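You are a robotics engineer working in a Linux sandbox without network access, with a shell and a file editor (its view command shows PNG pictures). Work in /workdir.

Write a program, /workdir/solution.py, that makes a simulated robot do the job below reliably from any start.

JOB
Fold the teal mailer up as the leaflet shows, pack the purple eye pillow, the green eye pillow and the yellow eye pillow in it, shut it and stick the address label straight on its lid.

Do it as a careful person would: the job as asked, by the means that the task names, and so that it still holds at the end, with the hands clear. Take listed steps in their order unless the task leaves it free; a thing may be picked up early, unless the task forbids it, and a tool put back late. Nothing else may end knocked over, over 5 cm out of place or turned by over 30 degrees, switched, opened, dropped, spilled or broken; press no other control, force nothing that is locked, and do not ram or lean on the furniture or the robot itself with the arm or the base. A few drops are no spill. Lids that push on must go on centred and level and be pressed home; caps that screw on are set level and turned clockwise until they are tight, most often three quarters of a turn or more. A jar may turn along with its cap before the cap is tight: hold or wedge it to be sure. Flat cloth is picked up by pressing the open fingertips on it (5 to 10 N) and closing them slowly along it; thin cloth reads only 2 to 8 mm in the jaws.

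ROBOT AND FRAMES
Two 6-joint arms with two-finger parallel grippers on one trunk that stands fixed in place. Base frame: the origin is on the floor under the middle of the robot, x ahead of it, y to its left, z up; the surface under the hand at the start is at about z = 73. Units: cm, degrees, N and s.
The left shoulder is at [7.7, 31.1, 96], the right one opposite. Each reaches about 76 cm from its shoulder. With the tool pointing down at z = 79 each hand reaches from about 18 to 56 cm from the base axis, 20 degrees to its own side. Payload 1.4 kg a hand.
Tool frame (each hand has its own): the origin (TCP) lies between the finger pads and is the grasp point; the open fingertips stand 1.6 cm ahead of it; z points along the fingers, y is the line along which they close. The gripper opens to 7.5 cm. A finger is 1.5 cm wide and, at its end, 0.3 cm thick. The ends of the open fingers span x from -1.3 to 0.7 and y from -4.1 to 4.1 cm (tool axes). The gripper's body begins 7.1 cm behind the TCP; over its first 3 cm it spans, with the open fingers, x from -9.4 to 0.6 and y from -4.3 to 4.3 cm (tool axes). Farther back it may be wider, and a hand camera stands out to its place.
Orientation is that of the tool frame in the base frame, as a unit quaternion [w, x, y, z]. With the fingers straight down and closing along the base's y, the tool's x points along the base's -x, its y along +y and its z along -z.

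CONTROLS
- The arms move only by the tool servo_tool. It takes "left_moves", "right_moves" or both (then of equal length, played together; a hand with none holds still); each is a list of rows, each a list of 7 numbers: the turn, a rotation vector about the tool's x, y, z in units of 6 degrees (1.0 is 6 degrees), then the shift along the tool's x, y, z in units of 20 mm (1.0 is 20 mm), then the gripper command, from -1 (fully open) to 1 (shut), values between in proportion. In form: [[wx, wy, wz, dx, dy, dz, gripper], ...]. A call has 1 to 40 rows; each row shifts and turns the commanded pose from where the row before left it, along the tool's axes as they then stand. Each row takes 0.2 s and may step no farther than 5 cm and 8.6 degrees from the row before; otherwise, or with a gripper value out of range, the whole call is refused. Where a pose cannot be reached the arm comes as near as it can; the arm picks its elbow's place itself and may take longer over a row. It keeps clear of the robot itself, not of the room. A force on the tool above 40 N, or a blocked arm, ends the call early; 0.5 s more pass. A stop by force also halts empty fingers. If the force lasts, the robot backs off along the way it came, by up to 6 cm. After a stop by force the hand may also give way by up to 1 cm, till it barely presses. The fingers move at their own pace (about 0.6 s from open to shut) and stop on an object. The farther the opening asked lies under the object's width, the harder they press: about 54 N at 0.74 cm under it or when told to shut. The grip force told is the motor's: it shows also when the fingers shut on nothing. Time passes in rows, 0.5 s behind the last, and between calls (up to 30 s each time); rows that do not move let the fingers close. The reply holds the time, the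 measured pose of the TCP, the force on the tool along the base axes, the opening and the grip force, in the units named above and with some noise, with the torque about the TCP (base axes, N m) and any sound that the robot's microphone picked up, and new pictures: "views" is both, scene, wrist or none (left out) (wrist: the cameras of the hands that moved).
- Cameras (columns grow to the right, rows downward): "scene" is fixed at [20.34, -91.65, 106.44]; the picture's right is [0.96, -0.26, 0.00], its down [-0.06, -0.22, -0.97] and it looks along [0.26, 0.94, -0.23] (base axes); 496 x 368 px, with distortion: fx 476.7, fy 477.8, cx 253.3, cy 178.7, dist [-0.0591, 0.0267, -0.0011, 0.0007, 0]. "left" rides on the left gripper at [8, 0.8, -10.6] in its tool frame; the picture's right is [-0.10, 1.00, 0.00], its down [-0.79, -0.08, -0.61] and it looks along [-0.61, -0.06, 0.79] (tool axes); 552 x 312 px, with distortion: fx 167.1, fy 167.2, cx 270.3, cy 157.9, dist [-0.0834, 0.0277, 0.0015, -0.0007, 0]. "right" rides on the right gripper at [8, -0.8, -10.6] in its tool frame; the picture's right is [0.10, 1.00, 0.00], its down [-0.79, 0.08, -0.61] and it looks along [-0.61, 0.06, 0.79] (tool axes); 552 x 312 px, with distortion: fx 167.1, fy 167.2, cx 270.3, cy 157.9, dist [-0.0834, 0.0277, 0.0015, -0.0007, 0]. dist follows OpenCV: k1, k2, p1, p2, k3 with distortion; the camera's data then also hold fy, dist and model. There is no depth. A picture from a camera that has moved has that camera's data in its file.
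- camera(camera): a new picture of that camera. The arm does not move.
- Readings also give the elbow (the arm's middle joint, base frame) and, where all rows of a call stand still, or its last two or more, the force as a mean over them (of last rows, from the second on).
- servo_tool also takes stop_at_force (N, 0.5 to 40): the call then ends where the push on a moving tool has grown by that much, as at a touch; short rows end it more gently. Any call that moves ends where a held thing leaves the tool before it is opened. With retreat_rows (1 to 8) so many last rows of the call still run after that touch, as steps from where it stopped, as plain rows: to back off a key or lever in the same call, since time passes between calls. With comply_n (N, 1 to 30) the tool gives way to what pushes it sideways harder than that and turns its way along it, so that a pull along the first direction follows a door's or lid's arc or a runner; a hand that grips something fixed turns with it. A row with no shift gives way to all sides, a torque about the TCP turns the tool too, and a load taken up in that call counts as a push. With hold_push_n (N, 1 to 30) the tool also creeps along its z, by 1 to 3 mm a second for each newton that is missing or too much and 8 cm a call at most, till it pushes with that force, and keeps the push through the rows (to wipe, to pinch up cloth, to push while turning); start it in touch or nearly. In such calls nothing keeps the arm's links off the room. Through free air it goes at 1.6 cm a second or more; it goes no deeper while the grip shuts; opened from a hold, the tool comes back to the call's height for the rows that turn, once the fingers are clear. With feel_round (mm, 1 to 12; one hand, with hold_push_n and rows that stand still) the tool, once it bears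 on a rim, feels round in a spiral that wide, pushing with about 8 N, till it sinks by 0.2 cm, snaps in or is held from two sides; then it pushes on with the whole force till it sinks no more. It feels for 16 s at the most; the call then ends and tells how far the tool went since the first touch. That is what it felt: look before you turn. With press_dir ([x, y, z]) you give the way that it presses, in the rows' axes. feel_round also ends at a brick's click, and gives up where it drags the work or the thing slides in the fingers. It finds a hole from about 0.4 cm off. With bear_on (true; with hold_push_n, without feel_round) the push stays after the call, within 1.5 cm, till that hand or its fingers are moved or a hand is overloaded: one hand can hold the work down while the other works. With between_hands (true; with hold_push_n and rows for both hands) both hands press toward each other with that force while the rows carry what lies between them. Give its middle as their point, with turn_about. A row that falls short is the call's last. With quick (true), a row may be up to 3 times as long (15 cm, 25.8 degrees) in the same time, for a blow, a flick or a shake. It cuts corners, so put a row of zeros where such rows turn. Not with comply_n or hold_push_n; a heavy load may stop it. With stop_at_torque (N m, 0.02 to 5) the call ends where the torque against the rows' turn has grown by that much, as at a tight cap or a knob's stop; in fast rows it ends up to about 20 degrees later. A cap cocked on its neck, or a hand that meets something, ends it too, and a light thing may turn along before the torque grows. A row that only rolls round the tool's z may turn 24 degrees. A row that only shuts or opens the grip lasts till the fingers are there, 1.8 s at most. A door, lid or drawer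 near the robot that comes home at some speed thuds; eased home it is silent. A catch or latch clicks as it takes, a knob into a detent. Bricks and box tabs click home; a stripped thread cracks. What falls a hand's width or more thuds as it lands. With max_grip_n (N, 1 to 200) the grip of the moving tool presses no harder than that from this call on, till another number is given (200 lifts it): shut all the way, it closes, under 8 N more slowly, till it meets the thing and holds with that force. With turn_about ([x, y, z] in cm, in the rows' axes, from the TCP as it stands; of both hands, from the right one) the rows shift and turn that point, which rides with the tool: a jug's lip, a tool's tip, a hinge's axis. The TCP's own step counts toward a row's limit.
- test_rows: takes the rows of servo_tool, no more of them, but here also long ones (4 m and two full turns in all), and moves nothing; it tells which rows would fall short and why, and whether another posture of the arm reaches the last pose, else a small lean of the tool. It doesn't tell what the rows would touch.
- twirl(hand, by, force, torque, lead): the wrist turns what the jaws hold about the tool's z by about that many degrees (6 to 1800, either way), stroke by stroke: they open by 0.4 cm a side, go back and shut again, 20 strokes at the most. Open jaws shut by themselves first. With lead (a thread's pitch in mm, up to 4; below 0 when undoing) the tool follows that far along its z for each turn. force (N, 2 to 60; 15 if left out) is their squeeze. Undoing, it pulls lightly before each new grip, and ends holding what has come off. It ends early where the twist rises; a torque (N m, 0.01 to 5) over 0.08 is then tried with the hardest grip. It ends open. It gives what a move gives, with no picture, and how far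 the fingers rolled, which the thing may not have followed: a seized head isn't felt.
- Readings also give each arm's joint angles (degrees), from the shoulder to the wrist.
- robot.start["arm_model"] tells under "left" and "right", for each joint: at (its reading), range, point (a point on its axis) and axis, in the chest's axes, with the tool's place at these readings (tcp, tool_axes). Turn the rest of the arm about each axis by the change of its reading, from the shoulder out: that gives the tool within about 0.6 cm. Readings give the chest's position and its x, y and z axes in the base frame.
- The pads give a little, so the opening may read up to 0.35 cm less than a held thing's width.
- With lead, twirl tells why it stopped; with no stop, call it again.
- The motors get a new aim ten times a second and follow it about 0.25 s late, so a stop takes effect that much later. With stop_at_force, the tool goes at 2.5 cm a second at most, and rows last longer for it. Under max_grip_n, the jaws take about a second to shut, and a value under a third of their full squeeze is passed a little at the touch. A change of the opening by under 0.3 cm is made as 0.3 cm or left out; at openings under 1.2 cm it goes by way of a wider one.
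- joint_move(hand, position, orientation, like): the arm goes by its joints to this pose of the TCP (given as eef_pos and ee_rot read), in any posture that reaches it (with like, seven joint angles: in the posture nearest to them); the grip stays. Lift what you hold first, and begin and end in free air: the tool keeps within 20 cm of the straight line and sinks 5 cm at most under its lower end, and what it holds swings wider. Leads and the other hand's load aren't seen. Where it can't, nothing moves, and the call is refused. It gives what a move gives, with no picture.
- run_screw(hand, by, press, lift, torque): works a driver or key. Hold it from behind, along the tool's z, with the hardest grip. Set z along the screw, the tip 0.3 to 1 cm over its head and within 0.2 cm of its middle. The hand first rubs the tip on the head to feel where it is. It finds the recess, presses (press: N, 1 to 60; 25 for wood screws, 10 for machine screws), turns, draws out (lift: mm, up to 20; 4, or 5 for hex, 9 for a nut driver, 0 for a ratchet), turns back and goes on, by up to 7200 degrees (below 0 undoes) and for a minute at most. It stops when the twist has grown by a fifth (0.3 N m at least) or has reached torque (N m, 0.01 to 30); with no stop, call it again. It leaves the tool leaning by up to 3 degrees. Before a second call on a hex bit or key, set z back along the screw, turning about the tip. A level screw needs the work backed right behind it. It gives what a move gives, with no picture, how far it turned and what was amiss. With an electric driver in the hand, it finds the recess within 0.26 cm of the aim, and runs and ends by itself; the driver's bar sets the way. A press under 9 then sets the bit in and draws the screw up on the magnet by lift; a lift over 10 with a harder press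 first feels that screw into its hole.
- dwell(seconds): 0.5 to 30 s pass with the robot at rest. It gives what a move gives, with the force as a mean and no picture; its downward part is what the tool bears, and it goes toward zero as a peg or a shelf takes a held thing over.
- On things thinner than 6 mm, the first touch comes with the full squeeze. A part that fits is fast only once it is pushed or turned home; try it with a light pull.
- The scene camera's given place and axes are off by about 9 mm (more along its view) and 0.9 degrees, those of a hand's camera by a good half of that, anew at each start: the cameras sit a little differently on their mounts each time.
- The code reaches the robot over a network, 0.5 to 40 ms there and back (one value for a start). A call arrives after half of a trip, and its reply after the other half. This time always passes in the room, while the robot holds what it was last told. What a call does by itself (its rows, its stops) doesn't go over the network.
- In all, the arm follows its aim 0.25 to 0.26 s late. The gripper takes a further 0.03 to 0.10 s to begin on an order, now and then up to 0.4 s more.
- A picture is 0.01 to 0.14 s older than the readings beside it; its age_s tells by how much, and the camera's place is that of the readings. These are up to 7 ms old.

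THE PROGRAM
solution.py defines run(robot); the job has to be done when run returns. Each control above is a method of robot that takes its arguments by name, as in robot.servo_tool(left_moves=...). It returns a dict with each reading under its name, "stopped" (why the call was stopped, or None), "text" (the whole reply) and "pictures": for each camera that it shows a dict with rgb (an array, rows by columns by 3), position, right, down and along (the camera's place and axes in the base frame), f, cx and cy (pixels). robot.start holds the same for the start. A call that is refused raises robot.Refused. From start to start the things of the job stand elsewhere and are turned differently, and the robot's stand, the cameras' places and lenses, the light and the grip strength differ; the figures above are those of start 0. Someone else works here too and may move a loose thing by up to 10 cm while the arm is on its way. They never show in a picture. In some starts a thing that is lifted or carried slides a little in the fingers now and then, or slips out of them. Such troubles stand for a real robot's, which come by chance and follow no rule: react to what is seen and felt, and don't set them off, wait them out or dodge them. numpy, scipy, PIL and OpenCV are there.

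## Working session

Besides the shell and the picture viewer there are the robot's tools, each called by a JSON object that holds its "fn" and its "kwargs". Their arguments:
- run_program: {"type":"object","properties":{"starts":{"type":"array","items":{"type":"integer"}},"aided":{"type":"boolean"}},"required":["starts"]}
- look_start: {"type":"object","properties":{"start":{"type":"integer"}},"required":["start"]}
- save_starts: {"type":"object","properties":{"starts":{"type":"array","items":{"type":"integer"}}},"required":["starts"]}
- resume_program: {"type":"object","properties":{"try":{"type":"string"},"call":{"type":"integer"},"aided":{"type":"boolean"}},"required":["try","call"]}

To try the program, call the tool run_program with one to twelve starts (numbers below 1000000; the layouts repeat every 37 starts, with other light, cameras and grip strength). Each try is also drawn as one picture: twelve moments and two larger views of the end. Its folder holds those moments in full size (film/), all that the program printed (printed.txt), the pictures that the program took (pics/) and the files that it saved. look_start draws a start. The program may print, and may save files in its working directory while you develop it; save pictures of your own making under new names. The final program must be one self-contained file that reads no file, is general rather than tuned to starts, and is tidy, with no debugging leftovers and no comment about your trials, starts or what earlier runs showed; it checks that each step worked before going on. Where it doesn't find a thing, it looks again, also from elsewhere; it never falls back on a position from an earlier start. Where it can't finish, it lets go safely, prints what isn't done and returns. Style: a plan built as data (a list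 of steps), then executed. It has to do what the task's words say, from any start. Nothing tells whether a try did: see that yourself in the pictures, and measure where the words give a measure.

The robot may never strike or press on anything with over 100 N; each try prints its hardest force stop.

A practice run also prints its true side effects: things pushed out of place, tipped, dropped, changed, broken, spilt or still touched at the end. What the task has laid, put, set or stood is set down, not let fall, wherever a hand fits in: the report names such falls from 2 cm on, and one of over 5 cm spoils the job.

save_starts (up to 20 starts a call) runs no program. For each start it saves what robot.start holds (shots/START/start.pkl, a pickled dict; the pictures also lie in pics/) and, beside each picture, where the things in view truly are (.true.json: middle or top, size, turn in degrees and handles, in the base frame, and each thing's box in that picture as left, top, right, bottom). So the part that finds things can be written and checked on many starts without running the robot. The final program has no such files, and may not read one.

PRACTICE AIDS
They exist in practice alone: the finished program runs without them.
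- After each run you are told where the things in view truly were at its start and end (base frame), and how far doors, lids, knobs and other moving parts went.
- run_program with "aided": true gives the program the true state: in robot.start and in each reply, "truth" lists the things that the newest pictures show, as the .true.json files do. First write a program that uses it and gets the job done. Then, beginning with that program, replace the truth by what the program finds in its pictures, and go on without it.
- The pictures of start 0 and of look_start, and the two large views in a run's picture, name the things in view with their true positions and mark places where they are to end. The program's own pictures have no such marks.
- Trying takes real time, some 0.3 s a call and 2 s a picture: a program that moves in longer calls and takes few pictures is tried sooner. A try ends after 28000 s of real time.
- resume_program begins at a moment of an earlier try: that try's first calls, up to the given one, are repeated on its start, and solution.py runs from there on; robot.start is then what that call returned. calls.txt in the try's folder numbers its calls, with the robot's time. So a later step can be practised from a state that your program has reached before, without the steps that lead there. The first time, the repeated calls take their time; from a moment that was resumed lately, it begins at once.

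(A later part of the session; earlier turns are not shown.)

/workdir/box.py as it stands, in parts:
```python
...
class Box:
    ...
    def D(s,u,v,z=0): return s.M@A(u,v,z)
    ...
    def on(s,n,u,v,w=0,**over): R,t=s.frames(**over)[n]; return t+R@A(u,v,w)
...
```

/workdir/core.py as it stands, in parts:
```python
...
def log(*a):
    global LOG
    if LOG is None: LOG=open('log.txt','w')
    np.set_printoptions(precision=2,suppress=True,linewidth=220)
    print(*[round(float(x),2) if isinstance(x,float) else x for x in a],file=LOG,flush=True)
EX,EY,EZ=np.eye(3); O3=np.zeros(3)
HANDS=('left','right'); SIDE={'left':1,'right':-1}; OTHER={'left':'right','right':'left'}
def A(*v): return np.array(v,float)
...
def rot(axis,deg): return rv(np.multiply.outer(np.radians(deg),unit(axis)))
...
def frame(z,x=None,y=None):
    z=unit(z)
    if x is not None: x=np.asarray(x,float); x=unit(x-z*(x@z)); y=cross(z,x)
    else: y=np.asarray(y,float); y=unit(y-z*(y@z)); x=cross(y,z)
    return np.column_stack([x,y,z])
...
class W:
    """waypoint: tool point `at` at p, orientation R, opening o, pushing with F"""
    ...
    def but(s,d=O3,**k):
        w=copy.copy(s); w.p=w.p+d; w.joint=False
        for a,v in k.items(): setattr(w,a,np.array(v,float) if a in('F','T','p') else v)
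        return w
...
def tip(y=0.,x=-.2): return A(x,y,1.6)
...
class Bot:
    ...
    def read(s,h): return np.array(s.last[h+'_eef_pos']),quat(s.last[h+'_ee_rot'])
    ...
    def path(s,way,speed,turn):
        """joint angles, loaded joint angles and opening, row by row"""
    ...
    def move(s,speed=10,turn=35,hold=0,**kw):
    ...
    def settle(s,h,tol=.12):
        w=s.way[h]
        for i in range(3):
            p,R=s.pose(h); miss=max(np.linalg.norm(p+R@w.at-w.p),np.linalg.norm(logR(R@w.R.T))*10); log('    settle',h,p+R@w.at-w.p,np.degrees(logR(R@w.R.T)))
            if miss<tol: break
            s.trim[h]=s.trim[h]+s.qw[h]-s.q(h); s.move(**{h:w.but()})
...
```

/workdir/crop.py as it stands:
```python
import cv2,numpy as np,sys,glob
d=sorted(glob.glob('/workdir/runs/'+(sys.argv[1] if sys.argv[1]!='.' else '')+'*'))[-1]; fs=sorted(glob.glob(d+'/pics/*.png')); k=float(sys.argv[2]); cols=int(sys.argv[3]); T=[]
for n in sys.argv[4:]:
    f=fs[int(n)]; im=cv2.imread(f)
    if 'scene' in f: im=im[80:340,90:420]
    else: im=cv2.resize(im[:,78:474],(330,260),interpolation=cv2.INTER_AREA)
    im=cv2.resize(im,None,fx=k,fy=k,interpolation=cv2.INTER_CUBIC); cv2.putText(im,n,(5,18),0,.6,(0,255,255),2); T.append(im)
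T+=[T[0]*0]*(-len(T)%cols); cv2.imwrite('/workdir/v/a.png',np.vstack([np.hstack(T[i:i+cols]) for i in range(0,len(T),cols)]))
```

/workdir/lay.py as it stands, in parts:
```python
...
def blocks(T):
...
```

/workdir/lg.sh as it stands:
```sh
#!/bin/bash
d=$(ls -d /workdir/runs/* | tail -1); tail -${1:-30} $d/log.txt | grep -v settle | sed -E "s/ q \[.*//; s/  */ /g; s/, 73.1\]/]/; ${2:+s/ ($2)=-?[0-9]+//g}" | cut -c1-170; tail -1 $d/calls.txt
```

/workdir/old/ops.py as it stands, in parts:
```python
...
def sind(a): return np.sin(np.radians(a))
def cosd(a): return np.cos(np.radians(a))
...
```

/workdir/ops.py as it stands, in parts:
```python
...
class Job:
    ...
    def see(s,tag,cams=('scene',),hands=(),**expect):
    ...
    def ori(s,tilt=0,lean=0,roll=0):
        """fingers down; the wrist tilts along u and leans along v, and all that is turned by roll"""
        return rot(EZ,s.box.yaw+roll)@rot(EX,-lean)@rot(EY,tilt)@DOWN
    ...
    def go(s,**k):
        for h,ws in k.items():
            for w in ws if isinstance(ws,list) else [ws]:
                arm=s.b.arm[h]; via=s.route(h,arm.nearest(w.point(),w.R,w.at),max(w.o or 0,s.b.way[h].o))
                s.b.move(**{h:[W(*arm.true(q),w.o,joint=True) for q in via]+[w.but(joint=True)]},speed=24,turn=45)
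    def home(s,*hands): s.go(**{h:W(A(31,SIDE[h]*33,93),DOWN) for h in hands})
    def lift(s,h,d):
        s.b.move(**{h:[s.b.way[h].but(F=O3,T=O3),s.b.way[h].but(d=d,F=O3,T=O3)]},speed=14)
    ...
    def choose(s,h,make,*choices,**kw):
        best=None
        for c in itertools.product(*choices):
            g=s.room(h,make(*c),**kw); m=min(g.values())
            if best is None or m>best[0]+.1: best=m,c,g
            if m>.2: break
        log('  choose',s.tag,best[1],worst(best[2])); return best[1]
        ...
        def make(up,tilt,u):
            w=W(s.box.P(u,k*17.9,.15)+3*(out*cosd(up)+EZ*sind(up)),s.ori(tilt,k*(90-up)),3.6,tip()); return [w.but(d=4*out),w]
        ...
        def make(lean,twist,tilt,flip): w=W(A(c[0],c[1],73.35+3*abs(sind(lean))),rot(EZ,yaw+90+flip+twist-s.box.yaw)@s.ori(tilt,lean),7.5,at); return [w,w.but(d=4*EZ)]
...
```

```bash
cd /workdir; cat >> ops.py <<'E'
    def pinch(s,p,az,dip,k,o=0):
        z=A(cosd(az)*cosd(dip),sind(az)*cosd(dip),-sind(dip)); return W(p,frame(z,y=k*EZ),o,tip())
    def take_label(s,c,az,al,dip,k):
        b=s.b; h='right'; s.tag='label'; R=rot(EZ,az); s.blocks.pop('label',0); s.blocks['feeder'].room=-.2
        w=s.pinch(A(*c)+R@A(-3.2,-np.sign(al)*min(abs(al)/40,1.7),0),az+al,dip,k,3); far=w.but(d=R@A(-4,0,0)); s.go(right=far); b.move(right=w); b.settle(h); s.see('at label',('scene',h),[h])
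        b.move(right=w.but(o=0),hold=4,max_grip_n=20); s.see('pinched',('scene',h),[h])
        b.move(right=w.but(o=0,d=R@A(-.5,0,2)),speed=3); s.see('up',('scene',h),[h]); log(b.truth.get('address label'))
        b.move(right=w.but(o=0,d=R@A(-2,0,7)),speed=6); s.see('up',('scene',h),[h]); log(b.truth.get('address label'))
E
cat > solution.py <<'E'
import sys; sys.path.insert(0,'/workdir')
from ops import *
def run(robot):
    s=Job(robot); b=s.b; s.see('start')
    try: s.lift('left',s.box.D(2,2,8)); s.home('left'); s.take_label((46.6,-32,80.5),-25,0,30,-1)
    except RuntimeError as e: log(e)
E
python3 mock.py 30 076 480 | uniq | cut -c1-150
```

```text
   near limit left [52.  5. 87.] [ 0.4 22.9] [13. 73. 24. 86. 55. 80.]
dry run: 8 calls 16 s
```

```bash
cd /workdir; sed -i "s/s.lift('left',s.box.D(2,2,8)); //" solution.py; python3 mock.py 30 076 480 | uniq | cut -c1-150
```

```text
dry run: 7 calls 13 s
```

{"fn": "resume_program", "kwargs": {"try": "076_start30", "call": 480, "aided": true}}

```text
start 30: the program ran to its end; ended at 656 s after 17 calls; force stops 0; side effects: order label is still touched; picture: runs/077_start30/film.png
truly, at the start (base frame, cm): teal mailer middle [36.7, -0.6, 73.1], turned -88.0 degrees; eye pillow middle [27.8, 32.5, 73.9], turned 168.0 degrees; teal mailer inside top [37.1, -0.6, 73.3], turned -88.0 degrees; eye pillow middle [40.8, 34.3, 73.9], turned -74.0 degrees; eye pillow middle [60.6, 27.5, 73.9], turned 162.0 degrees; address label middle [46.6, -32.0, 80.5], turned -115.0 degrees; foam insert middle [36.7, 53.5, 75.3], turned -89.0 degrees; teal mailer front wall middle [26.8, -1.0, 73.1], turned to 0.0 degrees (shut 90.0, open 0.0); teal mailer right front ear middle [27.5, -14.5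, 73.1], turned to -0.0 degrees (shut 90.0, open 0.0); gift tray middle [36.7, 72.0, 75.1], turned -90.0 degrees; teal mailer right outer wall middle [37.3, -14.7, 73.1], turned to 0.0 degrees (shut 90.0, open 0.0); teal mailer left front ear middle [26.3, 12.4, 73.1], turned to -0.0 degrees (shut 90.0, open 0.0); teal mailer right wall top middle [37.4, -18.3, 73.1], turned to 0.0 degrees (shut 90.0, open 0.0); teal mailer left outer wall middle [36.1, 13.5, 73.1], turned to 0.0 degrees (shut 90.0, open 0.0); teal mailer back wall middle [46.6, -0.2, 73.1], turned to -0.0 degrees (shut 90.0, open 0.0); teal mailer right inner wall middle [37.6, -21.8, 73.1], turned to 0.0 degrees (shut 90.0, open 0.0)
truly, at the end (base frame, cm): eye pillow middle [40.6, 1.3, 74.2], turned 105.0 degrees; address label middle [44.1, -31.0, 86.3], turned -116.0 degrees; label feeder middle [50.0, -33.6, 76.7], turned -115.0 degrees; teal mailer right wall top middle [41.7, -9.4, 79.7], turned to 83.7 degrees (shut 90.0, open 0.0); teal mailer right outer wall middle [41.7, -9.7, 76.4], turned to 89.6 degrees (shut 90.0, open 0.0); teal mailer right lid wing middle [41.2, -8.4, 78.1], turned to 94.1 degrees (shut 90.0, open 0.0); teal mailer right inner wall middle [41.6, -9.0, 76.5], turned to 95.7 degrees (shut 90.0, open 0.0); foam insert middle [36.7, 53.5, 75.3], turned -89.0 degrees; teal mailer left wall top middle [40.2, 11.6, 79.7], turned to 90.0 degrees (shut 90.0, open 0.0); cheek plate middle [46.7, -54.6, 76.4], turned -90.0 degrees; teal mailer left outer wall middle [40.2, 12.0, 76.4], turned to 89.6 degrees (shut 90.0, open 0.0); teal mailer left lid wing middle [39.9, 10.1, 78.2], turned to 107.4 degrees (shut 90.0, open 0.0); teal mailer lid middle [41.0, 1.1, 80.5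], turned to 81.4 degrees (shut 90.0, open 0.0); teal mailer tuck flap middle [34.6, 0.7, 78.4], turned to 96.9 degrees (shut 90.0, open 0.0); teal mailer front wall middle [34.2, 0.7, 76.4], turned to 89.3 degrees (shut 90.0, open 0.0); cheek holder middle [46.7, -60.0, 73.7], turned -90.0 degrees
truly, parts that move: teal mailer front wall turns from 90 (shut) to 0 (open) degrees: 0 at the start, 0 to 89.5 on the way, 89.3 at the end; teal mailer right front ear turns from 90 (shut) to 0 (open) degrees: -0 at the start, -0 to -0 on the way, -0 at the end; teal mailer right outer wall turns from 90 (shut) to 0 (open) degrees: 0 at the start, 0 to 89.6 on the way, 89.6 at the end; teal mailer left front ear turns from 90 (shut) to 0 (open) degrees: -0 at the start, -0 to -0 on the way, -0 at the end; teal mailer right wall top turns from 90 (shut) to 0 (open) degrees: 0 at the start, 0 to 83.8 on the way, 83.7 at the end; teal mailer left outer wall turns from 90 (shut) to 0 (open) degrees: 0 at the start, 0 to 89.6 on the way, 89.6 at the end; teal mailer back wall turns from 90 (shut) to 0 (open) degrees: -0 at the start, -0 to 91.2 on the way, 91 at the end; teal mailer right inner wall turns from 90 (shut) to 0 (open) degrees: 0 at the start, 0 to 95.7 on the way, 95.7 at the end
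```

```bash
cd /workdir; ./lg.sh 50 'bw|[lr](fe|be|iw|ow|wt)'; python3 crop.py . 1.2 4 -8 -6 -4 -2 -7 -5 -3 -1; python3 - <<'E'
import cv2,glob,numpy as np
fs=sorted(glob.glob('/workdir/runs/077*/pics/*.png')); a=[cv2.resize(cv2.imread(fs[i])[150:368,220:496],(396,312)) for i in(-8,-6,-4,-2)]
im=cv2.imread('/workdir/v/a.png'); im[:312]=np.hstack(a); cv2.imwrite('/workdir/v/a.png',im)
E
```

```text
resumed True
[start] t=636.6 n=1 [40.9, 1.1] -86.0 0 fw=89 llwg=107 l=81 rlwg=94 tf=97
[at label] t=646.4 n=3 [40.9, 1.1] -86.0 0 fw=89 llwg=107 l=81 rlwg=94 tf=97
 right err [ 0.05 0.04 -0.03] [-0. 0.1 -0. ] push [-2.5 1.5 2.7] o 2.94 0.1
[pinched] t=652.7 n=5 None None None fw=89 llwg=107 l=81 rlwg=94 tf=97
 right err [ 0.15 -0.05 0.33] [-0.4 -0.6 0.2] push [-2. 1.4 1.5] o 0.05 10.5
[up] t=654.0 n=7 None None None fw=89 llwg=107 l=81 rlwg=94 tf=97
 right err [-0.19 -0.05 0.14] [-0.1 0. -0.2] push [-4.3 2.6 3.4] o 0.05 10.7
{'name': 'address label', 'centre': [45.8, -31.8, 82.1], 'size': [6.0, 9.0, 0.0], 'yaw': -116.0, 'tilt': 20, 'foot_top_z': [80.5, 83.7]}
[up] t=655.6 n=9 None None None fw=89 llwg=107 l=81 rlwg=94 tf=97
 right err [-0.11 -0.01 0.24] [ 0.1 -0.3 0.1] push [-3.7 2.3 3. ] o 0.05 10.5
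{'name': 'address label', 'centre': [44.1, -31.0, 86.3], 'size': [6.0, 9.0, 0.0], 'yaw': -116.0, 'tilt': 35, 'foot_top_z': [83.8, 88.8]}
497 655.6 s camera
```

View /workdir/v/a.png

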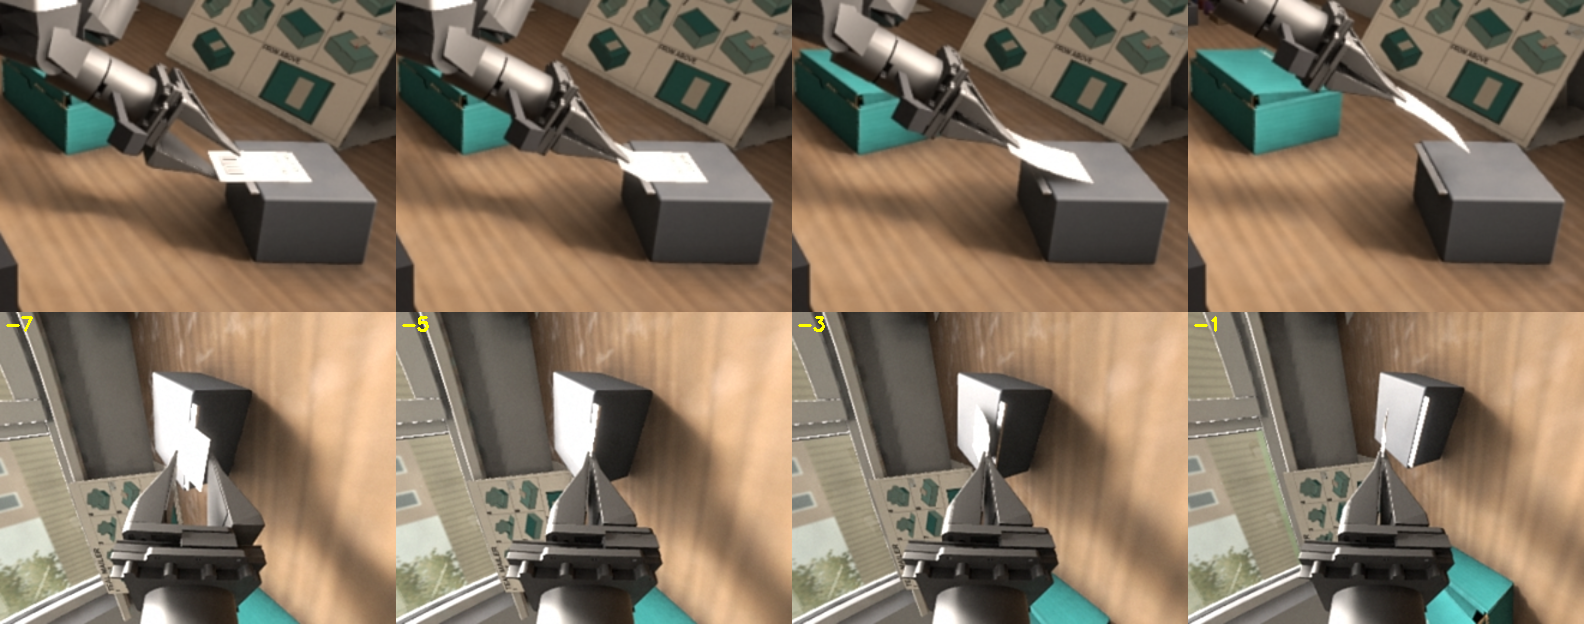

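```bash
cd /workdir; cat >> ops.py <<'E'
    def stick(s,k):
        b=s.b; h='right'; s.tag='stick'; L=lambda u,v,z=0:s.box.on('lid',19.7-u,v,-.15-z); sl=90-s.box.a['lid']; v=-2
        def lab(): t=b.truth.get('address label'); t and log('   label',(np.array(t['centre'])-s.box.c)@s.box.M,t['yaw']+90-s.box.yaw,t['tilt'],t['foot_top_z'])
        def at(a,z=0,o=0): return s.pinch(L(4.5-7.7*cosd(a),v,7.7*sind(a)+z),s.box.yaw,np.clip(a-3,22,30)+sl,k,o)
        s.go(right=at(33,3)); b.settle(h); s.see('over',('scene',h),[h]); lab()
        b.move(right=[at(33),at(25),at(15)],speed=3); s.see('half',('scene',h),[h]); lab()
        b.move(right=[at(6)],speed=3); s.see('laid',('scene',h),[h]); lab()
        w=W(L(2.8,v),s.ori(0,30,0),0,tip()); s.go(left=w.but(d=4*EZ)); b.move(left=[w.but(d=EZ),w,w.but(F=-8*EZ)]); s.see('pinned',('scene','left'),HANDS); lab()
        w=b.way[h].but(o=1.4,d=.5*EZ); b.move(right=w,hold=2); s.see('open',('scene',h),[h]); lab()
        b.move(right=w.but(d=s.box.D(-5,0,.5)),speed=3,max_grip_n=200); s.see('out',('scene','left'),[h]); lab(); s.lift(h,s.box.D(-2,-8,6))
        w=b.way['left']; b.move(left=w.but(p=L(-3.8,v)),speed=3); s.see('wiped',('scene','left'),['left']); lab(); s.lift('left',7*EZ); s.see('done',('scene','left')); lab()
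E
cat > solution.py <<'E'
import sys; sys.path.insert(0,'/workdir')
from ops import *
def run(robot):
    s=Job(robot); b=s.b; s.see('start')
    try: s.stick(-1)
    except RuntimeError as e: log(e)
E
python3 mock.py 30 077 497 | uniq | cut -c1-150
```

```text
laid left [44. -1. 81.] {} arm:camera=-0.9
laid left [44. -1. 80.] {} arm:camera=-1.2
pinned right [38. -1. 82.] {} arm:plate=-1.3
open right [33. -1. 83.] {} arm:plate=-0.8
dry run: 11 calls 20 s
```

```bash
cd /workdir; python3 - <<'E'
t=open('ops.py').read()
t=t.replace("w=W(L(2.8,v),s.ori(0,30,0),0,tip());","make=lambda *o:[W(L(2.8,v),s.ori(*o),0,tip())]; w,=make(*s.choose('left',make,(0,15,-15),(20,0,40),(-30,-60,-90,60),other=b.way[h]));")
open('ops.py','w').write(t)
E
python3 mock.py 30 077 497 | uniq | cut -c1-150; grep choose /tmp/mock/log.txt
```

```text
dry run: 11 calls 20 s
  choose laid (0, 20, -30) 
```

{"fn": "resume_program", "kwargs": {"try": "077_start30", "call": 497, "aided": true}}

```text
start 30: the program ran to its end; ended at 677 s after 29 calls; force stops 0; side effects: none; picture: runs/078_start30/film.png
truly, at the start (base frame, cm): teal mailer middle [36.7, -0.6, 73.1], turned -88.0 degrees; eye pillow middle [27.8, 32.5, 73.9], turned 168.0 degrees; teal mailer inside top [37.1, -0.6, 73.3], turned -88.0 degrees; eye pillow middle [40.8, 34.3, 73.9], turned -74.0 degrees; eye pillow middle [60.6, 27.5, 73.9], turned 162.0 degrees; address label middle [46.6, -32.0, 80.5], turned -115.0 degrees; foam insert middle [36.7, 53.5, 75.3], turned -89.0 degrees; teal mailer front wall middle [26.8, -1.0, 73.1], turned to 0.0 degrees (shut 90.0, open 0.0); teal mailer right front ear middle [27.5, -14.5, 73.1], turned to -0.0 degrees (shut 90.0, open 0.0); gift tray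 middle [36.7, 72.0, 75.1], turned -90.0 degrees; teal mailer right outer wall middle [37.3, -14.7, 73.1], turned to 0.0 degrees (shut 90.0, open 0.0); teal mailer left front ear middle [26.3, 12.4, 73.1], turned to -0.0 degrees (shut 90.0, open 0.0); teal mailer right wall top middle [37.4, -18.3, 73.1], turned to 0.0 degrees (shut 90.0, open 0.0); teal mailer left outer wall middle [36.1, 13.5, 73.1], turned to 0.0 degrees (shut 90.0, open 0.0); teal mailer back wall middle [46.6, -0.2, 73.1], turned to -0.0 degrees (shut 90.0, open 0.0); teal mailer right inner wall middle [37.6, -21.8, 73.1], turned to 0.0 degrees (shut 90.0, open 0.0)
truly, at the end (base frame, cm): eye pillow middle [37.2, -5.8, 74.2], turned 96.0 degrees; eye pillow middle [36.0, 0.8, 74.2], turned 104.0 degrees; address label middle [36.1, -1.5, 80.4], turned -87.0 degrees; teal mailer lid middle [36.4, 0.7, 80.2], turned to 83.7 degrees (shut 90.0, open 0.0); teal mailer right wall top middle [37.0, -9.8, 79.7], turned to 83.6 degrees (shut 90.0, open 0.0); teal mailer tuck flap middle [30.0, 0.3, 77.9], turned to 95.3 degrees (shut 90.0, open 0.0); teal mailer right lid wing middle [36.6, -8.9, 77.8], turned to 92.6 degrees (shut 90.0, open 0.0); teal mailer back wall middle [42.9, 1.1, 76.4], turned to 91.2 degrees (shut 90.0, open 0.0); teal mailer left lid wing middle [35.5, 9.3, 78.1], turned to 115.7 degrees (shut 90.0, open 0.0); teal mailer left wall top middle [35.7, 11.2, 79.7], turned to 90.0 degrees (shut 90.0, open 0.0); teal mailer front wall middle [29.7, 0.3, 76.4], turned to 89.3 degrees (shut 90.0, open 0.0); teal mailer right outer wall middle [37.0, -10.1, 76.4], turned to 89.6 degrees (shut 90.0, open 0.0); teal mailer left inner wall middle [35.7, 10.8, 76.4], turned to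 89.4 degrees (shut 90.0, open 0.0); teal mailer left outer wall middle [35.6, 11.5, 76.4], turned to 89.6 degrees (shut 90.0, open 0.0); label feeder middle [50.0, -33.6, 76.7], turned -115.0 degrees; mailer leaflet middle [79.1, -2.0, 86.3], turned -90.0 degrees
truly, parts that move: teal mailer front wall turns from 90 (shut) to 0 (open) degrees: 0 at the start, 0 to 89.3 on the way, 89.3 at the end; teal mailer right front ear turns from 90 (shut) to 0 (open) degrees: -0 at the start, -0 to 89.6 on the way, 89.6 at the end; teal mailer right outer wall turns from 90 (shut) to 0 (open) degrees: 0 at the start, 0 to 89.6 on the way, 89.6 at the end; teal mailer left front ear turns from 90 (shut) to 0 (open) degrees: -0 at the start, -0 to -0 on the way, -0 at the end; teal mailer right wall top turns from 90 (shut) to 0 (open) degrees: 0 at the start, 0 to 83.7 on the way, 83.6 at the end; teal mailer left outer wall turns from 90 (shut) to 0 (open) degrees: 0 at the start, 0 to 89.6 on the way, 89.6 at the end; teal mailer back wall turns from 90 (shut) to 0 (open) degrees: -0 at the start, -0 to 91.2 on the way, 91.2 at the end; teal mailer right inner wall turns from 90 (shut) to 0 (open) degrees: 0 at the start, 0 to 95.7 on the way, 95.7 at the end
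```

```bash
cd /workdir; ./lg.sh 50 'bw|fw|tf|[lr](fe|be|iw|ow|wt|lwg)'; python3 crop.py . 1.2 4 -16 -14 -12 -10 -8 -6 -4 -2 -9 -5 -3 -1
```

```text
resumed True
[start] t=655.6 n=1 None None None l=81
[over] t=659.0 n=3 [40.9, 1.1] -86.0 0 l=81
 right err [ 0.04 -0.08 -0.07] [-0. 0. -0.2] push [0. 0.1 0.9] o 0.05 10.1
 label [ 1.08 -1.78 13.1 ] 0.0 44 [83.0, 89.1]
[half] t=661.5 n=5 [40.9, 1.1] -86.0 0 l=81
 right err [ 0.1 -0.23 0.27] [-0. -0.6 -0.8] push [-0. -0.1 0.3] o 0.05 10.4
 label [ 0.15 -2.12 9.2 ] -1.0 28 [80.1, 84.3]
[laid] t=662.7 n=7 [40.9, 1.1] -86.0 0 l=81
 right err [ 0.05 -0.23 0.2 ] [-0.1 -0.5 -0.8] push [ 0.1 -0.1 0.4] o 0.05 10.5
 label [-0.05 -2.1 8.6 ] -1.0 17 [80.1, 83.1]
 choose laid (0, 20, -30) 
[pinned] t=667.8 n=9 [40.9, 1.1] -86.0 0 l=82
 left err [-0.36 0.21 -0.37] [ 0.7 0.6 -0.1] push [-0. -0.6 -8.2] o 0.0 42.6
 right err [ 0.06 -0.24 0.16] [-0.1 -0.5 -0.8] push [-0.1 -0.1 0.5] o 0.05 10.6
 label [-0.15 -2.09 8.6 ] -1.0 22 [80.1, 83.1]
[open] t=668.9 n=11 [40.9, 1.1] -86.0 0 l=82
 right err [-0. -0.33 0.17] [-0.4 -0.3 -0.6] push [-0.4 -0. 1.3] o 1.45 0.0
 label [-0.25 -2.09 8.4 ] -1.0 19 [80.1, 82.8]
[out] t=671.3 n=13 [40.9, 1.1] -86.0 0 l=82
 right err [ 0.07 -0.15 0.22] [ 0. -0.7 -0.5] push [-0.8 -0.3 1.4] o 1.45 0.1
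 label [-0.35 -2.18 8. ] -1.0 15 [80.1, 81.9]
[wiped] t=675.8 n=15 [36.6, 0.7] -87.0 0 l=84
 left err [ 1.58 0.27 -0.85] [ 0.4 -3.3 0.1] push [-2.2 -0.2 -4.9] o 0.0 43.6
 label [-0.41 -2.18 7.6 ] -1.0 9 [80.0, 81.2]
[done] t=677.3 n=17 [36.3, 0.7] -86.0 0 l=84
 label [-0.35 -2.18 7.4 ] -1.0 5 [80.0, 80.9]
526 677.4 s camera
```

View /workdir/v/a.png

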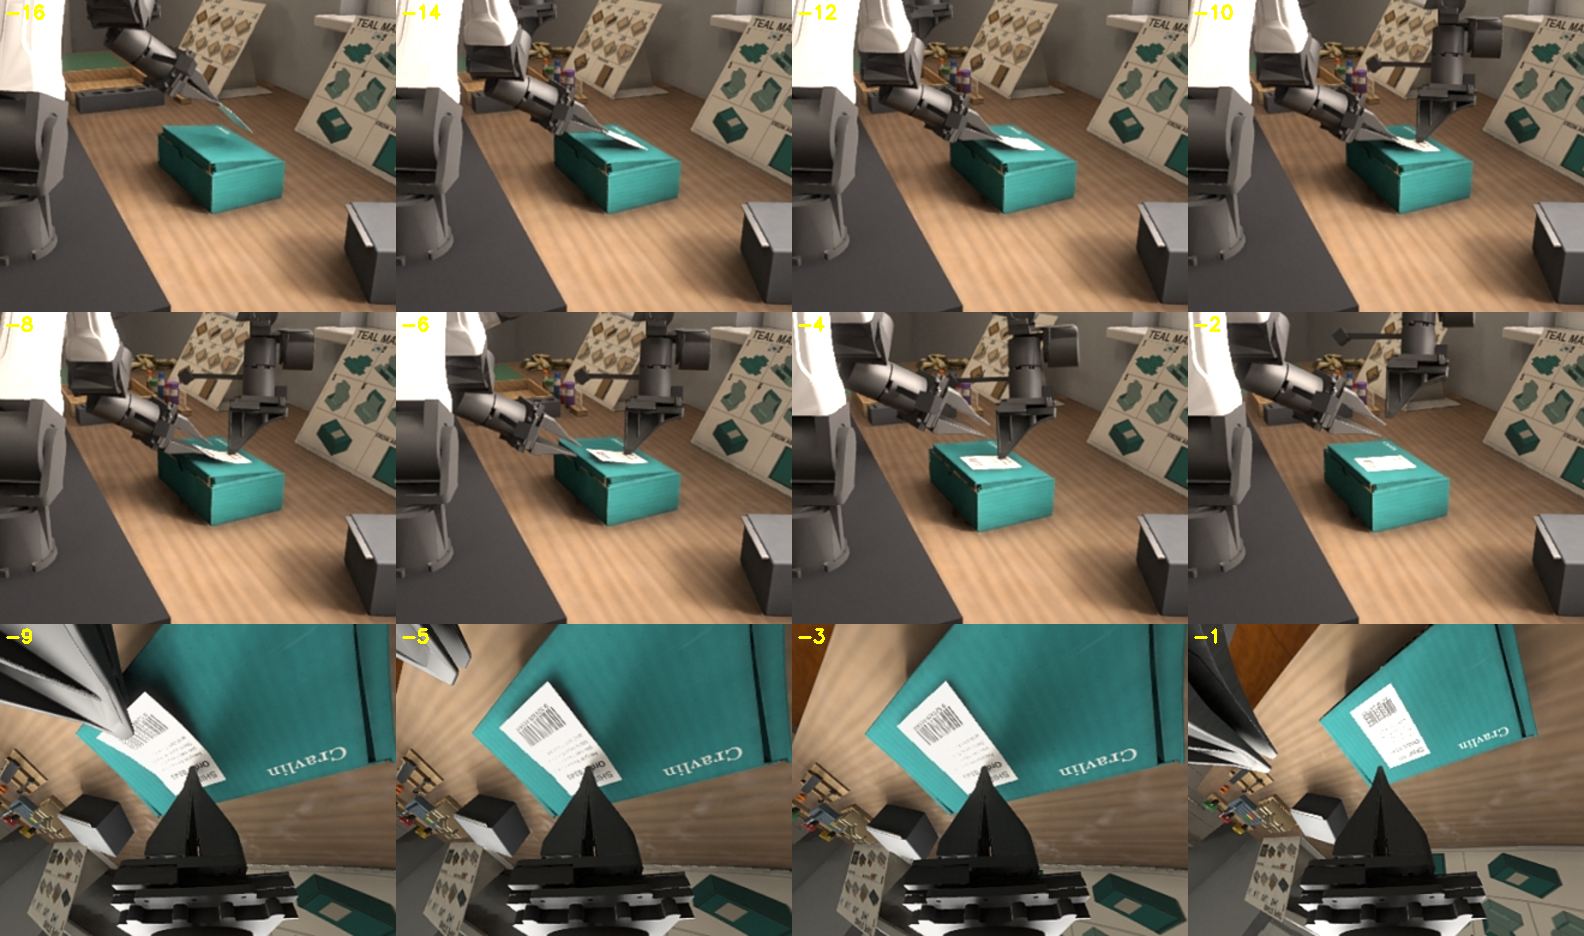

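```bash
cd /workdir; cat fit.py tips.py cal2.py; python3 cal2.py 2>&1 | tail -22
```

```text
import numpy as np,cv2,pickle
from cam import *
from kin import *
HALF=[(-13.1,1.0),(-13.1,10.5),(-12.9,10.55),(-12.9,14),(-11.3,16.5),(-6.85,16.5),None,(-6.65,16.7),(-6.65,18),None,(-6.3,18.1),(-6.3,24.3),(-5,24.3),None,(-2,24.3),(2,24.3),None,(5,24.3),(6.3,24.3),(6.3,18.1),None,(6.65,18),(6.65,16.7),None,(6.85,16.5),(11.3,16.5),(12.9,14),(12.9,12),None,(14.3,12),(16.5,13.9),(19,14.7),(23,14.7),(25.3,10),None,(26,9.5),(30.5,9.4),(32,8),(32,0)]
def samples(half,step=.5):
    P=[];N=[]
    for a,b in zip(half,half[1:]):
        if a is None or b is None: continue
        a=np.array(a);b=np.array(b);L=np.linalg.norm(b-a)
        if L<.8: continue
        n=max(1,int((L-.5)/step)); d=(b-a)/L
        for t in (np.arange(n)+.5)/n*(L-.5)+.25:
            for s in(1,-1): P.append((a+d*t)*[1,s]);N.append(np.array([-d[1],d[0]])*[1,s])
    return np.array(P),np.array(N)
def teal(rgb):
    f=cv2.GaussianBlur(rgb.astype(np.float32),(0,0),.6); r,g,b=f[...,0],f[...,1],f[...,2]
    return ((g+b)/2-r)/((r+g+b)/3+15),f.mean(2)
def bil(im,uv): return cv2.remap(im,uv[...,0].astype(np.float32),uv[...,1].astype(np.float32),cv2.INTER_LINEAR,borderValue=np.nan)
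def measure(c,T,P,N,R,p,rad):
    """P,N 3d in the same frame as camera pose R,p; returns pixel edge points, normals, mask"""
    uv=proj(c,P,R,p); t=proj(c,P+np.cross([0,0,1],N)*.05,R,p)-uv; t/=np.linalg.norm(t,axis=1)[:,None]+1e-9
    n=np.c_[t[:,1],-t[:,0]]; n*=np.sign(((proj(c,P+N*.05,R,p)-uv)*n).sum(1))[:,None]
    X=(P-p)@R; ok=(X[:,2]>3)&(np.hypot(X[:,0],X[:,1])<2.1*X[:,2])
    s=np.arange(-rad-3,rad+3.01,.5); prof=bil(T,uv[:,None]+n[:,None]*s[None,:,None])
    k=6; inner=prof[:,:-2*k]; outer=prof[:,2*k:]
    good=(inner>.25)&(outer<-.1)
    g=prof[:,k-2:-k-2]-prof[:,k+2:len(s)-k+2]; g=np.where(good&np.isfinite(g),g,0)
    j=(g*(1-.3*np.abs(s[k:-k])/rad)).argmax(1); i=np.arange(len(P)); ok&=g[i,j]>.15
    w=np.arange(-5,6); pr=prof[i[:,None],j[:,None]+k+w]; hi=pr[:,0];lo=pr[:,-1]
    fr=np.clip((pr-lo[:,None])/(hi-lo+1e-6)[:,None],0,1)
    off=s[j+k]+(fr.sum(1)-5.5)*.5
    ok&=np.isfinite(off)
    return uv+n*np.nan_to_num(off)[:,None],n,ok
def fitpose(c,R,p,P2,N2,rads=(25,15,8,4,3)):
    T,_=teal(c['rgb']); N=np.c_[N2,np.zeros(len(N2))]; R0,p0=R,p
    for rad in rads:
        P=np.c_[P2,np.full(len(P2),.25)]
        P[:,2]=np.where(((p-P)*N).sum(1)>0,.1,.25)
        m,n,ok=measure(c,T,P,N,R,p,rad)
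        if ok.sum()<12: return R,p,ok.sum(),9
        for it in range(5):
            f=lambda x:((proj(c,P[ok],rv(x[3:])@R,p+x[:3])-m[ok])*n[ok]).sum(1)
            r=f(np.zeros(6)); J=np.column_stack([(f(e*1e-4)-r)/1e-4 for e in np.eye(6)])
            w=1/(1+(r/(rad/6))**2); pri=np.diag([1,1,1,400,400,400.])*.3
            x0=np.r_[p-p0,Rot.from_matrix(R@R0.T).as_rotvec()]
            x=-np.linalg.solve(J.T@(J*w[:,None])+pri,J.T@(w*r)+pri@x0); R=rv(x[3:])@R;p=p+x[:3]
    return R,p,ok.sum(),np.median(np.abs(r))
if __name__=='__main__':
    np.set_printoptions(precision=2,suppress=True,linewidth=200)
    rec=pickle.load(open('runs/014_start30/rec.pkl','rb'))
    c0,M=np.array([36.7,-.6,73]),rot([0,0,1],2.2); P2,N2=samples(HALF); O=[];out=[]
    for i,e in enumerate(rec):
        c=e['pic']; R0=M.T@Rot.from_matrix(CR(c)).as_matrix(); p0=M.T@(c['position']-c0)
        R,p,n,res=fitpose(c,R0,p0,P2,N2); out.append((R,p,n,res))
        print(i,e['cam'],n,round(res,2),p-p0,np.degrees(Rot.from_matrix(R@R0.T).as_rotvec()),end=' | ' if i%2==0 else '\n')
        if n>60 and res<.8:
            cc=dict(c,position=p,right=R[:,0],down=R[:,1],along=R[:,2]); im=ortho(cc,-15,34,-26,26,.25,20).astype(np.float32)
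            X,Y=np.meshgrid(np.arange(34,-15,-.05),np.arange(26,-26,-.05),indexing='ij'); d=np.sqrt((X-p[0])**2+(Y-p[1])**2+p[2]**2)
            ok=(im.max(2)-im.min(2)>25)*1.; ok=cv2.erode(cv2.morphologyEx(ok,cv2.MORPH_CLOSE,np.ones((15,15))),np.ones((15,15)))
            w=ok*(p[2]/d**2)**4; O.append((im*w[...,None],w))
    im=sum(o[0] for o in O)/(sum(o[1] for o in O)[...,None]+1e-30); im=im.astype(np.uint8)
    cv2.imwrite('v/mosaic.png',im[...,::-1]); pickle.dump(out,open('poses.pkl','wb'))
    for a in HALF:
        if a:
            for s in(1,-1): cv2.circle(im,(int((26-s*a[1])*20),int((34-a[0])*20)),2,(255,0,0),-1)
    cv2.imwrite('v/b.png',im[...,::-1])
import numpy as np,cv2,pickle
from cam import *
from kin import *
from lib import quat
def mount(c,pt,Rt): return Rt.T@(np.array(c['position'])-pt),Rt.T@Rot.from_matrix(CR(c)).as_matrix()
def findtips(c,mp,mR,o,T=None):
    """pixel places of the two finger ends"""
    out=[]; f=c['rgb'].astype(np.float32)
    for s in(-1,1):
        y=s*(o/2+.12); u=proj(c,[.5,y,1.55],mR,mp); d=unit(u-proj(c,[-.1,y,.3],mR,mp)); n=np.array([d[1],-d[0]])
        a,b=np.meshgrid(np.arange(-16,12,.25),np.arange(-14,14,.25),indexing='ij')
        uv=(u+a[...,None]*d+b[...,None]*n).astype(np.float32); w=cv2.remap(f,uv[...,0],uv[...,1],cv2.INTER_CUBIC)
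        bg=np.median(w[-20:].reshape(-1,3),0); ch=bg-bg.mean()
        t=(w@ch)/(bg@ch) if ch.std()>6 else w.mean(2)/bg.mean()
        lo=np.percentile(t[:24],8); m=(t<(1+lo)/2).astype(np.uint8)
        k,lab,st,_=cv2.connectedComponentsWithStats(m)
        if k<2: out.append(None); continue
        m=lab==1+st[1:,4].argmax(); rows=np.where(m.sum(1)>=4)[0]
        if len(rows)==0: out.append(None); continue
        top=rows.max(); sl=m[max(top-14,0):top-3]
        if top<20 or top>100 or not 8<sl.sum(1).mean()<30: out.append(None); continue
        out.append(u+a[top,0]*d+b[0][np.where(sl)[1]].mean()*n)
    return out
def tri(c,px,mp,mR,sep):
    cc=dict(c,right=mR[:,0],down=mR[:,1],along=mR[:,2]); d=ray(cc,px); d/=np.linalg.norm(d[:,[0,2]],axis=1)[:,None]
    k=sep/(d[1,1]-d[0,1]); return mp+k*d.mean(0)
if __name__=='__main__':
    np.set_printoptions(precision=2,suppress=True,linewidth=200)
    rec=pickle.load(open('runs/014_start30/rec.pkl','rb'))
    for e in rec[:28]:
        h=e['cam'];mp,mR=mount(e['pic'],np.array(e['read'][h+'_eef_pos']),quat(e['read'][h+'_ee_rot'])); t=findtips(e['pic'],mp,mR,7.5)
        print(h,t,tri(e['pic'],t,mp,mR,7.74) if all(x is not None for x in t) else '')
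    A=[]
    for n in range(40):
        d=pickle.load(open(f'shots/{n}/start.pkl','rb'))
        for h in('left','right'):
            c=d['pictures'][h];mp,mR=mount(c,np.array(d[h+'_eef_pos']),quat(d[h+'_ee_rot'])); t=findtips(c,mp,mR,7.5)
            if all(x is not None for x in t): A.append(np.r_[tri(c,t,mp,mR,7.74),mp[0],abs(mp[1]),mp[2],c['f'],c['cx']])
    A=np.array(A);print(len(A),np.median(A,0),A.std(0),1.48*np.median(np.abs(A-np.median(A,0)),0));print(np.corrcoef(A[:,:6].T))
import numpy as np,pickle,sys
from fit import *
from tips import *
from lib import START0,quat,logR
from scipy.optimize import least_squares
np.set_printoptions(precision=2,suppress=True,linewidth=200)
H=[(-13.12,1.0),(-13.12,10.4),None,(-12.92,10.7),(-12.78,14.1),(-11.3,16.5),(-7.3,16.5),None,(-6.43,18.1),(-6.18,24.27),(-4.9,24.27),None,(-2.2,24.27),(2.2,24.27),None,(4.9,24.27),(6.18,24.27),(6.43,18.1),None,(7.3,16.53),(11.3,16.53),(12.78,14.1),(12.86,12.2),None,(14.3,11.88),(16.5,13.82),(18.7,15.04),(23.3,15.04),(25.13,9.9),None,(26.2,9.3),(30.3,9.1),(31.28,8.67),(31.88,7.6),(31.88,0)]
P2,N2=samples(H); N=np.c_[N2,np.zeros(len(N2))]
rec=pickle.load(open('runs/014_start30/rec.pkl','rb')); poses=pickle.load(open('poses.pkl','rb'))
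c0,M=np.array([36.7,-.6,73]),rot([0,0,1],2.2)
def grav(a,q):
    p,R,P,A=a.fk(q,True); tau=np.zeros(6)
    for k,pt,m in((1,(P[1]+P[2])/2,1.2),(2,(P[2]+P[3])/2+[0,0,0],1.0),(3,P[4],.45),(4,P[5],.4),(5,p+R@[-3.5,0,-9],.7)):
        for j in range(k+1): tau[j]+=A[j]@np.cross((pt-P[j])/100,[0,0,-9.81*m])
    return tau
for h in('right','left'):
    a=Arm(START0,h); obs=[]; prev=None
    tip={'right':np.array([-.08,.14,2.5]),'left':np.array([.55,.03,1.13])}[h]
    for i,e in enumerate(rec[:28]):
        if e['cam']!=h: continue
        c=e['pic'];R,p,n,res=fitpose(c,*poses[i][:2],P2,N2,(4,3))
        r=e['read']; q=np.array(r[h+'_joint angles'])[[0,1,3,4,5,6]]; pt,Rt=np.array(r[h+'_eef_pos']),quat(r[h+'_ee_rot'])
        mp,mR=mount(c,pt,Rt); t=mp+(tip-mp)*7.95/7.74; mp=mp+np.array([.6,0,1.55])-t
        sg=np.sign(q-prev) if prev is not None else np.zeros(6); prev=q
        Rw=M@R@mR.T; pw=M@p+c0-Rw@mp
        q,_,_=a.ik(pt,Rt,q); q2,e1,e2=a.ik(pw,Rw,q)
        obs.append(dict(q=q,g=grav(a,q),sg=sg,R=Rw,p=pw,n=n))
        print(h,i,n,round(res,2),'q',q.round(),'dq',q2-q,'g',obs[-1]['g'],'dp',pw-pt)
    def tool(o,x):
        dq=x[:6]+x[12:18]*o['g']+x[24:30]*np.tanh(o['g']/.1)+x[30:36]*o['sg']+x[36:42]*(o['q']-a.at)/57
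        pt,Rt=a.fk(o['q']+dq)
        B=rv(np.radians(x[21:24])); pt=a.pt[0]+x[18:21]+B@(pt-a.pt[0]);Rt=B@Rt
        return pt+Rt@x[6:9],Rt@rv(np.radians(x[9:12]))
    base=list(range(12))+list(range(18,24))
    for name,use in(('off+mount',range(12)),('+base',base),('+base+flex',base+list(range(12,18))),('+base+play',base+list(range(24,30))),('+base+dir',base+list(range(30,36))),('+base+scale',base+list(range(36,42))),('all',range(42))):
        use=list(use); sig=np.r_[[3]*6,[.1]*3,[.5]*3,[.3]*3,[1]*3,[.7]*3,[1]*3,[.5]*12,[1]*6]
        def full(y): x=np.zeros(42);x[use]=y;return x
        def res(o,x):
            p,R=tool(o,x); return np.r_[(o['p']-p)/.1,np.degrees(logR(o['R']@R.T))/.3]
        r0=np.array([res(o,np.zeros(42)) for o in obs]); x=np.zeros(len(use))
        for it in range(2):
            r0=np.array([res(o,full(x)) for o in obs]); J=np.stack([(np.array([res(o,full(x+e*.01)) for o in obs])-r0)/.01 for e in np.eye(len(use))],-1)
            def solve(k): 
                Jk=J[k].reshape(-1,len(use)); return -np.linalg.solve(Jk.T@Jk+np.diag(1/sig[use]**2),Jk.T@r0[k].ravel()+x/sig[use]**2)
            good=[i for i,o in enumerate(obs) if o['n']>60]
            E=np.array([r0[i]+J[i]@solve([k for k in good if k!=i]) for i in good])*np.r_[[.1]*3,[.3]*3]
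            x=x+solve(good)
        print(h,name,'LOO rms',np.sqrt((E**2).mean(0)),x)
left 14 193 0.19 q [47. 32. 77. 71. 89. 46.] dq [-0.84  2.78 -3.03  2.86  0.04 -3.59] g [ 0.    9.53  5.2   0.15  0.05 -0.  ] dp [ 0.44  0.65 -0.44]
left 15 129 0.2 q [39. 49. 62. 69. 90. 39.] dq [-0.98  1.97 -2.52  2.61 -0.52 -4.14] g [ 0.   11.34  5.17  0.14  0.04 -0.  ] dp [ 0.22  0.91 -0.3 ]
left 16 111 0.21 q [31. 60. 50. 69. 91. 11.] dq [-0.56  4.05 -6.5   4.3  -0.62 -3.99] g [ 0.   12.24  5.15  0.11  0.    0.  ] dp [ 0.43  0.41 -0.42]
left 17 159 0.26 q [24. 43. 94. 58. 84. 23.] dq [-0.48  3.   -4.75  4.2  -0.31 -3.24] g [ 0.    9.45  3.91 -0.35  0.09  0.  ] dp [0.54 0.2  0.16]
left 18 121 0.13 q [ 42.  37.  99.  45.  90. -47.] dq [-0.6   2.34 -2.77  2.65 -0.25 -3.32] g [ 0.    9.33  4.47  0.14 -0.05  0.  ] dp [ 0.45  0.23 -0.39]
left 19 94 0.11 q [ 47.  35. 107.  13.  84. -12.] dq [-1.3   1.56 -1.46  2.17 -0.66 -4.11] g [ 0.    9.55  4.83  0.85  0.05 -0.  ] dp [ 0.58  0.96 -0.67]
left 20 107 0.1 q [ 49.  31. 115. -10.  93.   3.] dq [-2.2   1.46 -1.85  3.03 -2.67 -5.42] g [ 0.    9.29  5.13  1.33 -0.02 -0.  ] dp [ 0.92  1.19 -0.84]
left 21 77 0.08 q [ 27.  24. 122.  33.  90.  87.] dq [-0.76  2.52 -3.39  3.59 -0.58 -3.34] g [ 0.    7.28  3.94  0.2   0.06 -0.  ] dp [ 0.1   0.26 -0.14]
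left 22 134 0.25 q [ 24.  28. 131.   6.  59.  29.] dq [-0.08  1.95 -3.17  3.69  0.06 -3.11] g [ 0.    7.29  3.51  0.56  0.36 -0.04] dp [ 0.33  0.11 -0.31]
left 23 83 0.1 q [ 42.  47.  95.  62. 115.  47.] dq [-1.05  2.95 -4.18  3.8   0.26 -2.76] g [ 0.    9.34  3.39 -0.6  -0.22  0.04] dp [0.6  0.45 0.14]
left 24 112 0.18 q [ 15.  38. 100.  16.  66.  -4.] dq [ 0.06  3.1  -4.78  4.31 -0.76 -3.29] g [ 0.   10.09  5.03  0.86  0.24 -0.02] dp [ 0.48 -0.15 -0.56]
left 25 100 0.1 q [ 63.  31. 122.  14. 112. -29.] dq [-1.77  1.9  -1.41  1.31 -0.68 -4.87] g [ 0.    8.05  3.8   0.51 -0.27  0.03] dp [ 0.93  0.71 -0.58]
left 26 73 0.07 q [ 47.  52.  83.  63.  73. -46.] dq [-0.93  2.71 -4.41  4.2  -0.05 -3.96] g [ 0.   10.33  3.9  -0.42  0.15 -0.03] dp [ 0.8   0.22 -0.02]
left 27 180 0.14 q [  5.  37. 100.  40.  61. -84.] dq [ 0.19  2.04 -3.46  3.09 -0.94 -2.57] g [ 0.    9.41  4.46  0.24  0.27 -0.  ] dp [ 0.52 -0.44 -0.  ]
left off+mount LOO rms [0.27 0.56 0.19 0.44 0.42 0.51] [-0.8   1.97 -2.53  2.78 -0.59 -3.64 -0.13  0.03  0.04 -0.13  0.08  0.04]
left +base LOO rms [0.13 0.28 0.15 0.31 0.27 0.4 ] [ 0.02  0.62  0.49  1.98 -1.27 -2.9  -0.08  0.05 -0.06 -0.25 -0.07 -0.01  1.38 -0.16 -0.37  0.09 -0.97  0.  ]
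left +base+flex LOO rms [0.15 0.24 0.13 0.38 0.26 0.39] [ 0.    0.    0.16  1.9  -1.31 -2.94 -0.09  0.05  0.03 -0.29 -0.09 -0.02  1.42 -0.19 -0.31  0.09 -0.97  0.    0.    0.04  0.12  0.22  0.42  0.31]
left +base+play LOO rms [0.12 0.28 0.15 0.34 0.29 0.38] [ 0.02  0.77  0.42  1.89 -1.28 -2.92 -0.07  0.05 -0.01 -0.26 -0.1  -0.01  1.37 -0.16 -0.25  0.06 -1.01  0.    0.    0.02  0.01  0.14  0.06  0.42]
left +base+dir LOO rms [0.13 0.27 0.14 0.31 0.3  0.4 ] [-0.03  0.67  0.27  2.05 -1.3  -2.94 -0.12  0.06 -0.1  -0.3  -0.16 -0.03  1.28 -0.12 -0.37  0.16 -0.85  0.01 -0.15 -0.02 -0.09 -0.19 -0.03  0.1 ]
left +base+scale LOO rms [0.15 0.24 0.13 0.36 0.23 0.47] [ 0.51  0.15  0.27  1.97 -1.32 -3.03 -0.11  0.05 -0.04 -0.33 -0.15 -0.02  1.31 -0.13 -0.51  0.22 -0.75 -0.06 -0.48  0.05 -0.49 -0.67 -0.21  0.1 ]
left all LOO rms [0.15 0.25 0.15 0.37 0.26 0.45] [ 0.17  0.86 -1.01  1.79 -1.36 -3.02 -0.12  0.06 -0.01 -0.34 -0.13 -0.04  0.   -0.06  0.28 -0.52  0.16  0.07  1.28 -0.09 -0.37  0.13 -0.86 -0.02  0.    0.02 -0.03  0.06  0.21  0.16 -0.13 -0.   -0.07
 -0.11  0.04  0.04 -0.17  0.49 -0.08 -0.76  0.08  0.11]
```

```bash
cd /workdir; python3 - <<'E'
import cv2,numpy as np
rows=[]
for n in(1,5,8,20):
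    rows.append(np.hstack([cv2.resize(cv2.imread(f'shots/{n}/pics/000_{c}.png'),None,fx=k,fy=k,interpolation=cv2.INTER_AREA)[:264] for c,k in(('scene',264/368),('left',264/312),('right',264/312))]))
cv2.imwrite('v/a.png',np.vstack(rows))
import pickle
for n in(1,5,8,20,21,22,30):
    d=pickle.load(open(f'shots/{n}/start.pkl','rb')); p=d['pictures']; print(n,np.round(p['scene']['position']),np.round(p['scene']['along'],2),round(p['scene']['f']),p['scene']['rgb'].shape,round(p['left']['f']),d['left_eef_pos'],d['right_eef_pos'],d['chest position'])
print([ (n,np.round(pickle.load(open(f'shots/{n}/start.pkl','rb'))['pictures']['scene']['position']).astype(int).tolist()) for n in range(40)])
E
```

```text
1 [ 22. -84. 120.] [ 0.25  0.89 -0.38] 477 (368, 496, 3) 167 [21.42, 50.75, 102.13] [26.93, -4.99, 94.47] [-0.02, 0.01, 96.02]
5 [-19. 109. 134.] [ 0.45 -0.79 -0.42] 477 (368, 496, 3) 167 [30.02, 25.18, 94.44] [26.72, -5.68, 99.29] [0.0, -0.0, 96.0]
8 [  5.  84. 123.] [ 0.4  -0.78 -0.47] 366 (368, 496, 3) 167 [28.75, 31.32, 97.58] [27.19, 1.53, 94.39] [-0.01, -0.01, 96.0]
20 [ 21.   3. 180.] [ 0.1   0.07 -0.99] 365 (368, 496, 3) 167 [29.69, 26.07, 103.07] [27.12, -2.88, 94.47] [-0.0, 0.0, 95.98]
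21 [ 20. -74. 117.] [ 0.32  0.88 -0.36] 465 (368, 496, 3) 167 [21.72, 50.57, 100.53] [26.83, -4.89, 94.47] [-0.0, -0.0, 96.01]
22 [ -2. -79. 116.] [ 0.43  0.84 -0.33] 414 (368, 496, 3) 167 [34.24, 19.81, 94.52] [30.18, -14.29, 96.49] [0.01, 0.02, 96.02]
30 [  5. -74. 111.] [ 0.38  0.88 -0.3 ] 412 (368, 496, 3) 167 [27.49, 57.68, 94.6] [27.1, -3.63, 96.45] [-0.0, -0.03, 96.0]
[(0, [20, -92, 106]), (1, [22, -84, 120]), (2, [6, -75, 127]), (3, [28, -83, 121]), (4, [8, -82, 116]), (5, [-19, 109, 134]), (6, [14, 92, 108]), (7, [15, -118, 122]), (8, [5, 84, 123]), (9, [26, -90, 117]), (10, [-1, 89, 107]), (11, [18, -90, 116]), (12, [2, -123, 116]), (13, [3, -132, 112]), (14, [28, 90, 112]), (15, [26, -77, 114]), (16, [-1, -81, 127]), (17, [5, -87, 112]), (18, [-59, 176, 167]), (19, [2, 117, 111]), (20, [21, 3, 180]), (21, [20, -74, 117]), (22, [-2, -79, 116]), (23, [-3, -111, 135]), (24, [29, -80, 122]), (25, [24, -83, 112]), (26, [31, -99, 113]), (27, [23, -84, 108]), (28, [18, 78, 119]), (29, [20, -89, 106]), (30, [5, -74, 111]), (31, [9, 79, 124]), (32, [29, -85, 108]), (33, [8, -69, 118]), (34, [22, 85, 109]), (35, [18, -123, 122]), (36, [-3, -153, 138]), (37, [12, -90, 117]), (38, [20, 95, 126]), (39, [-3, -104, 138])]
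```

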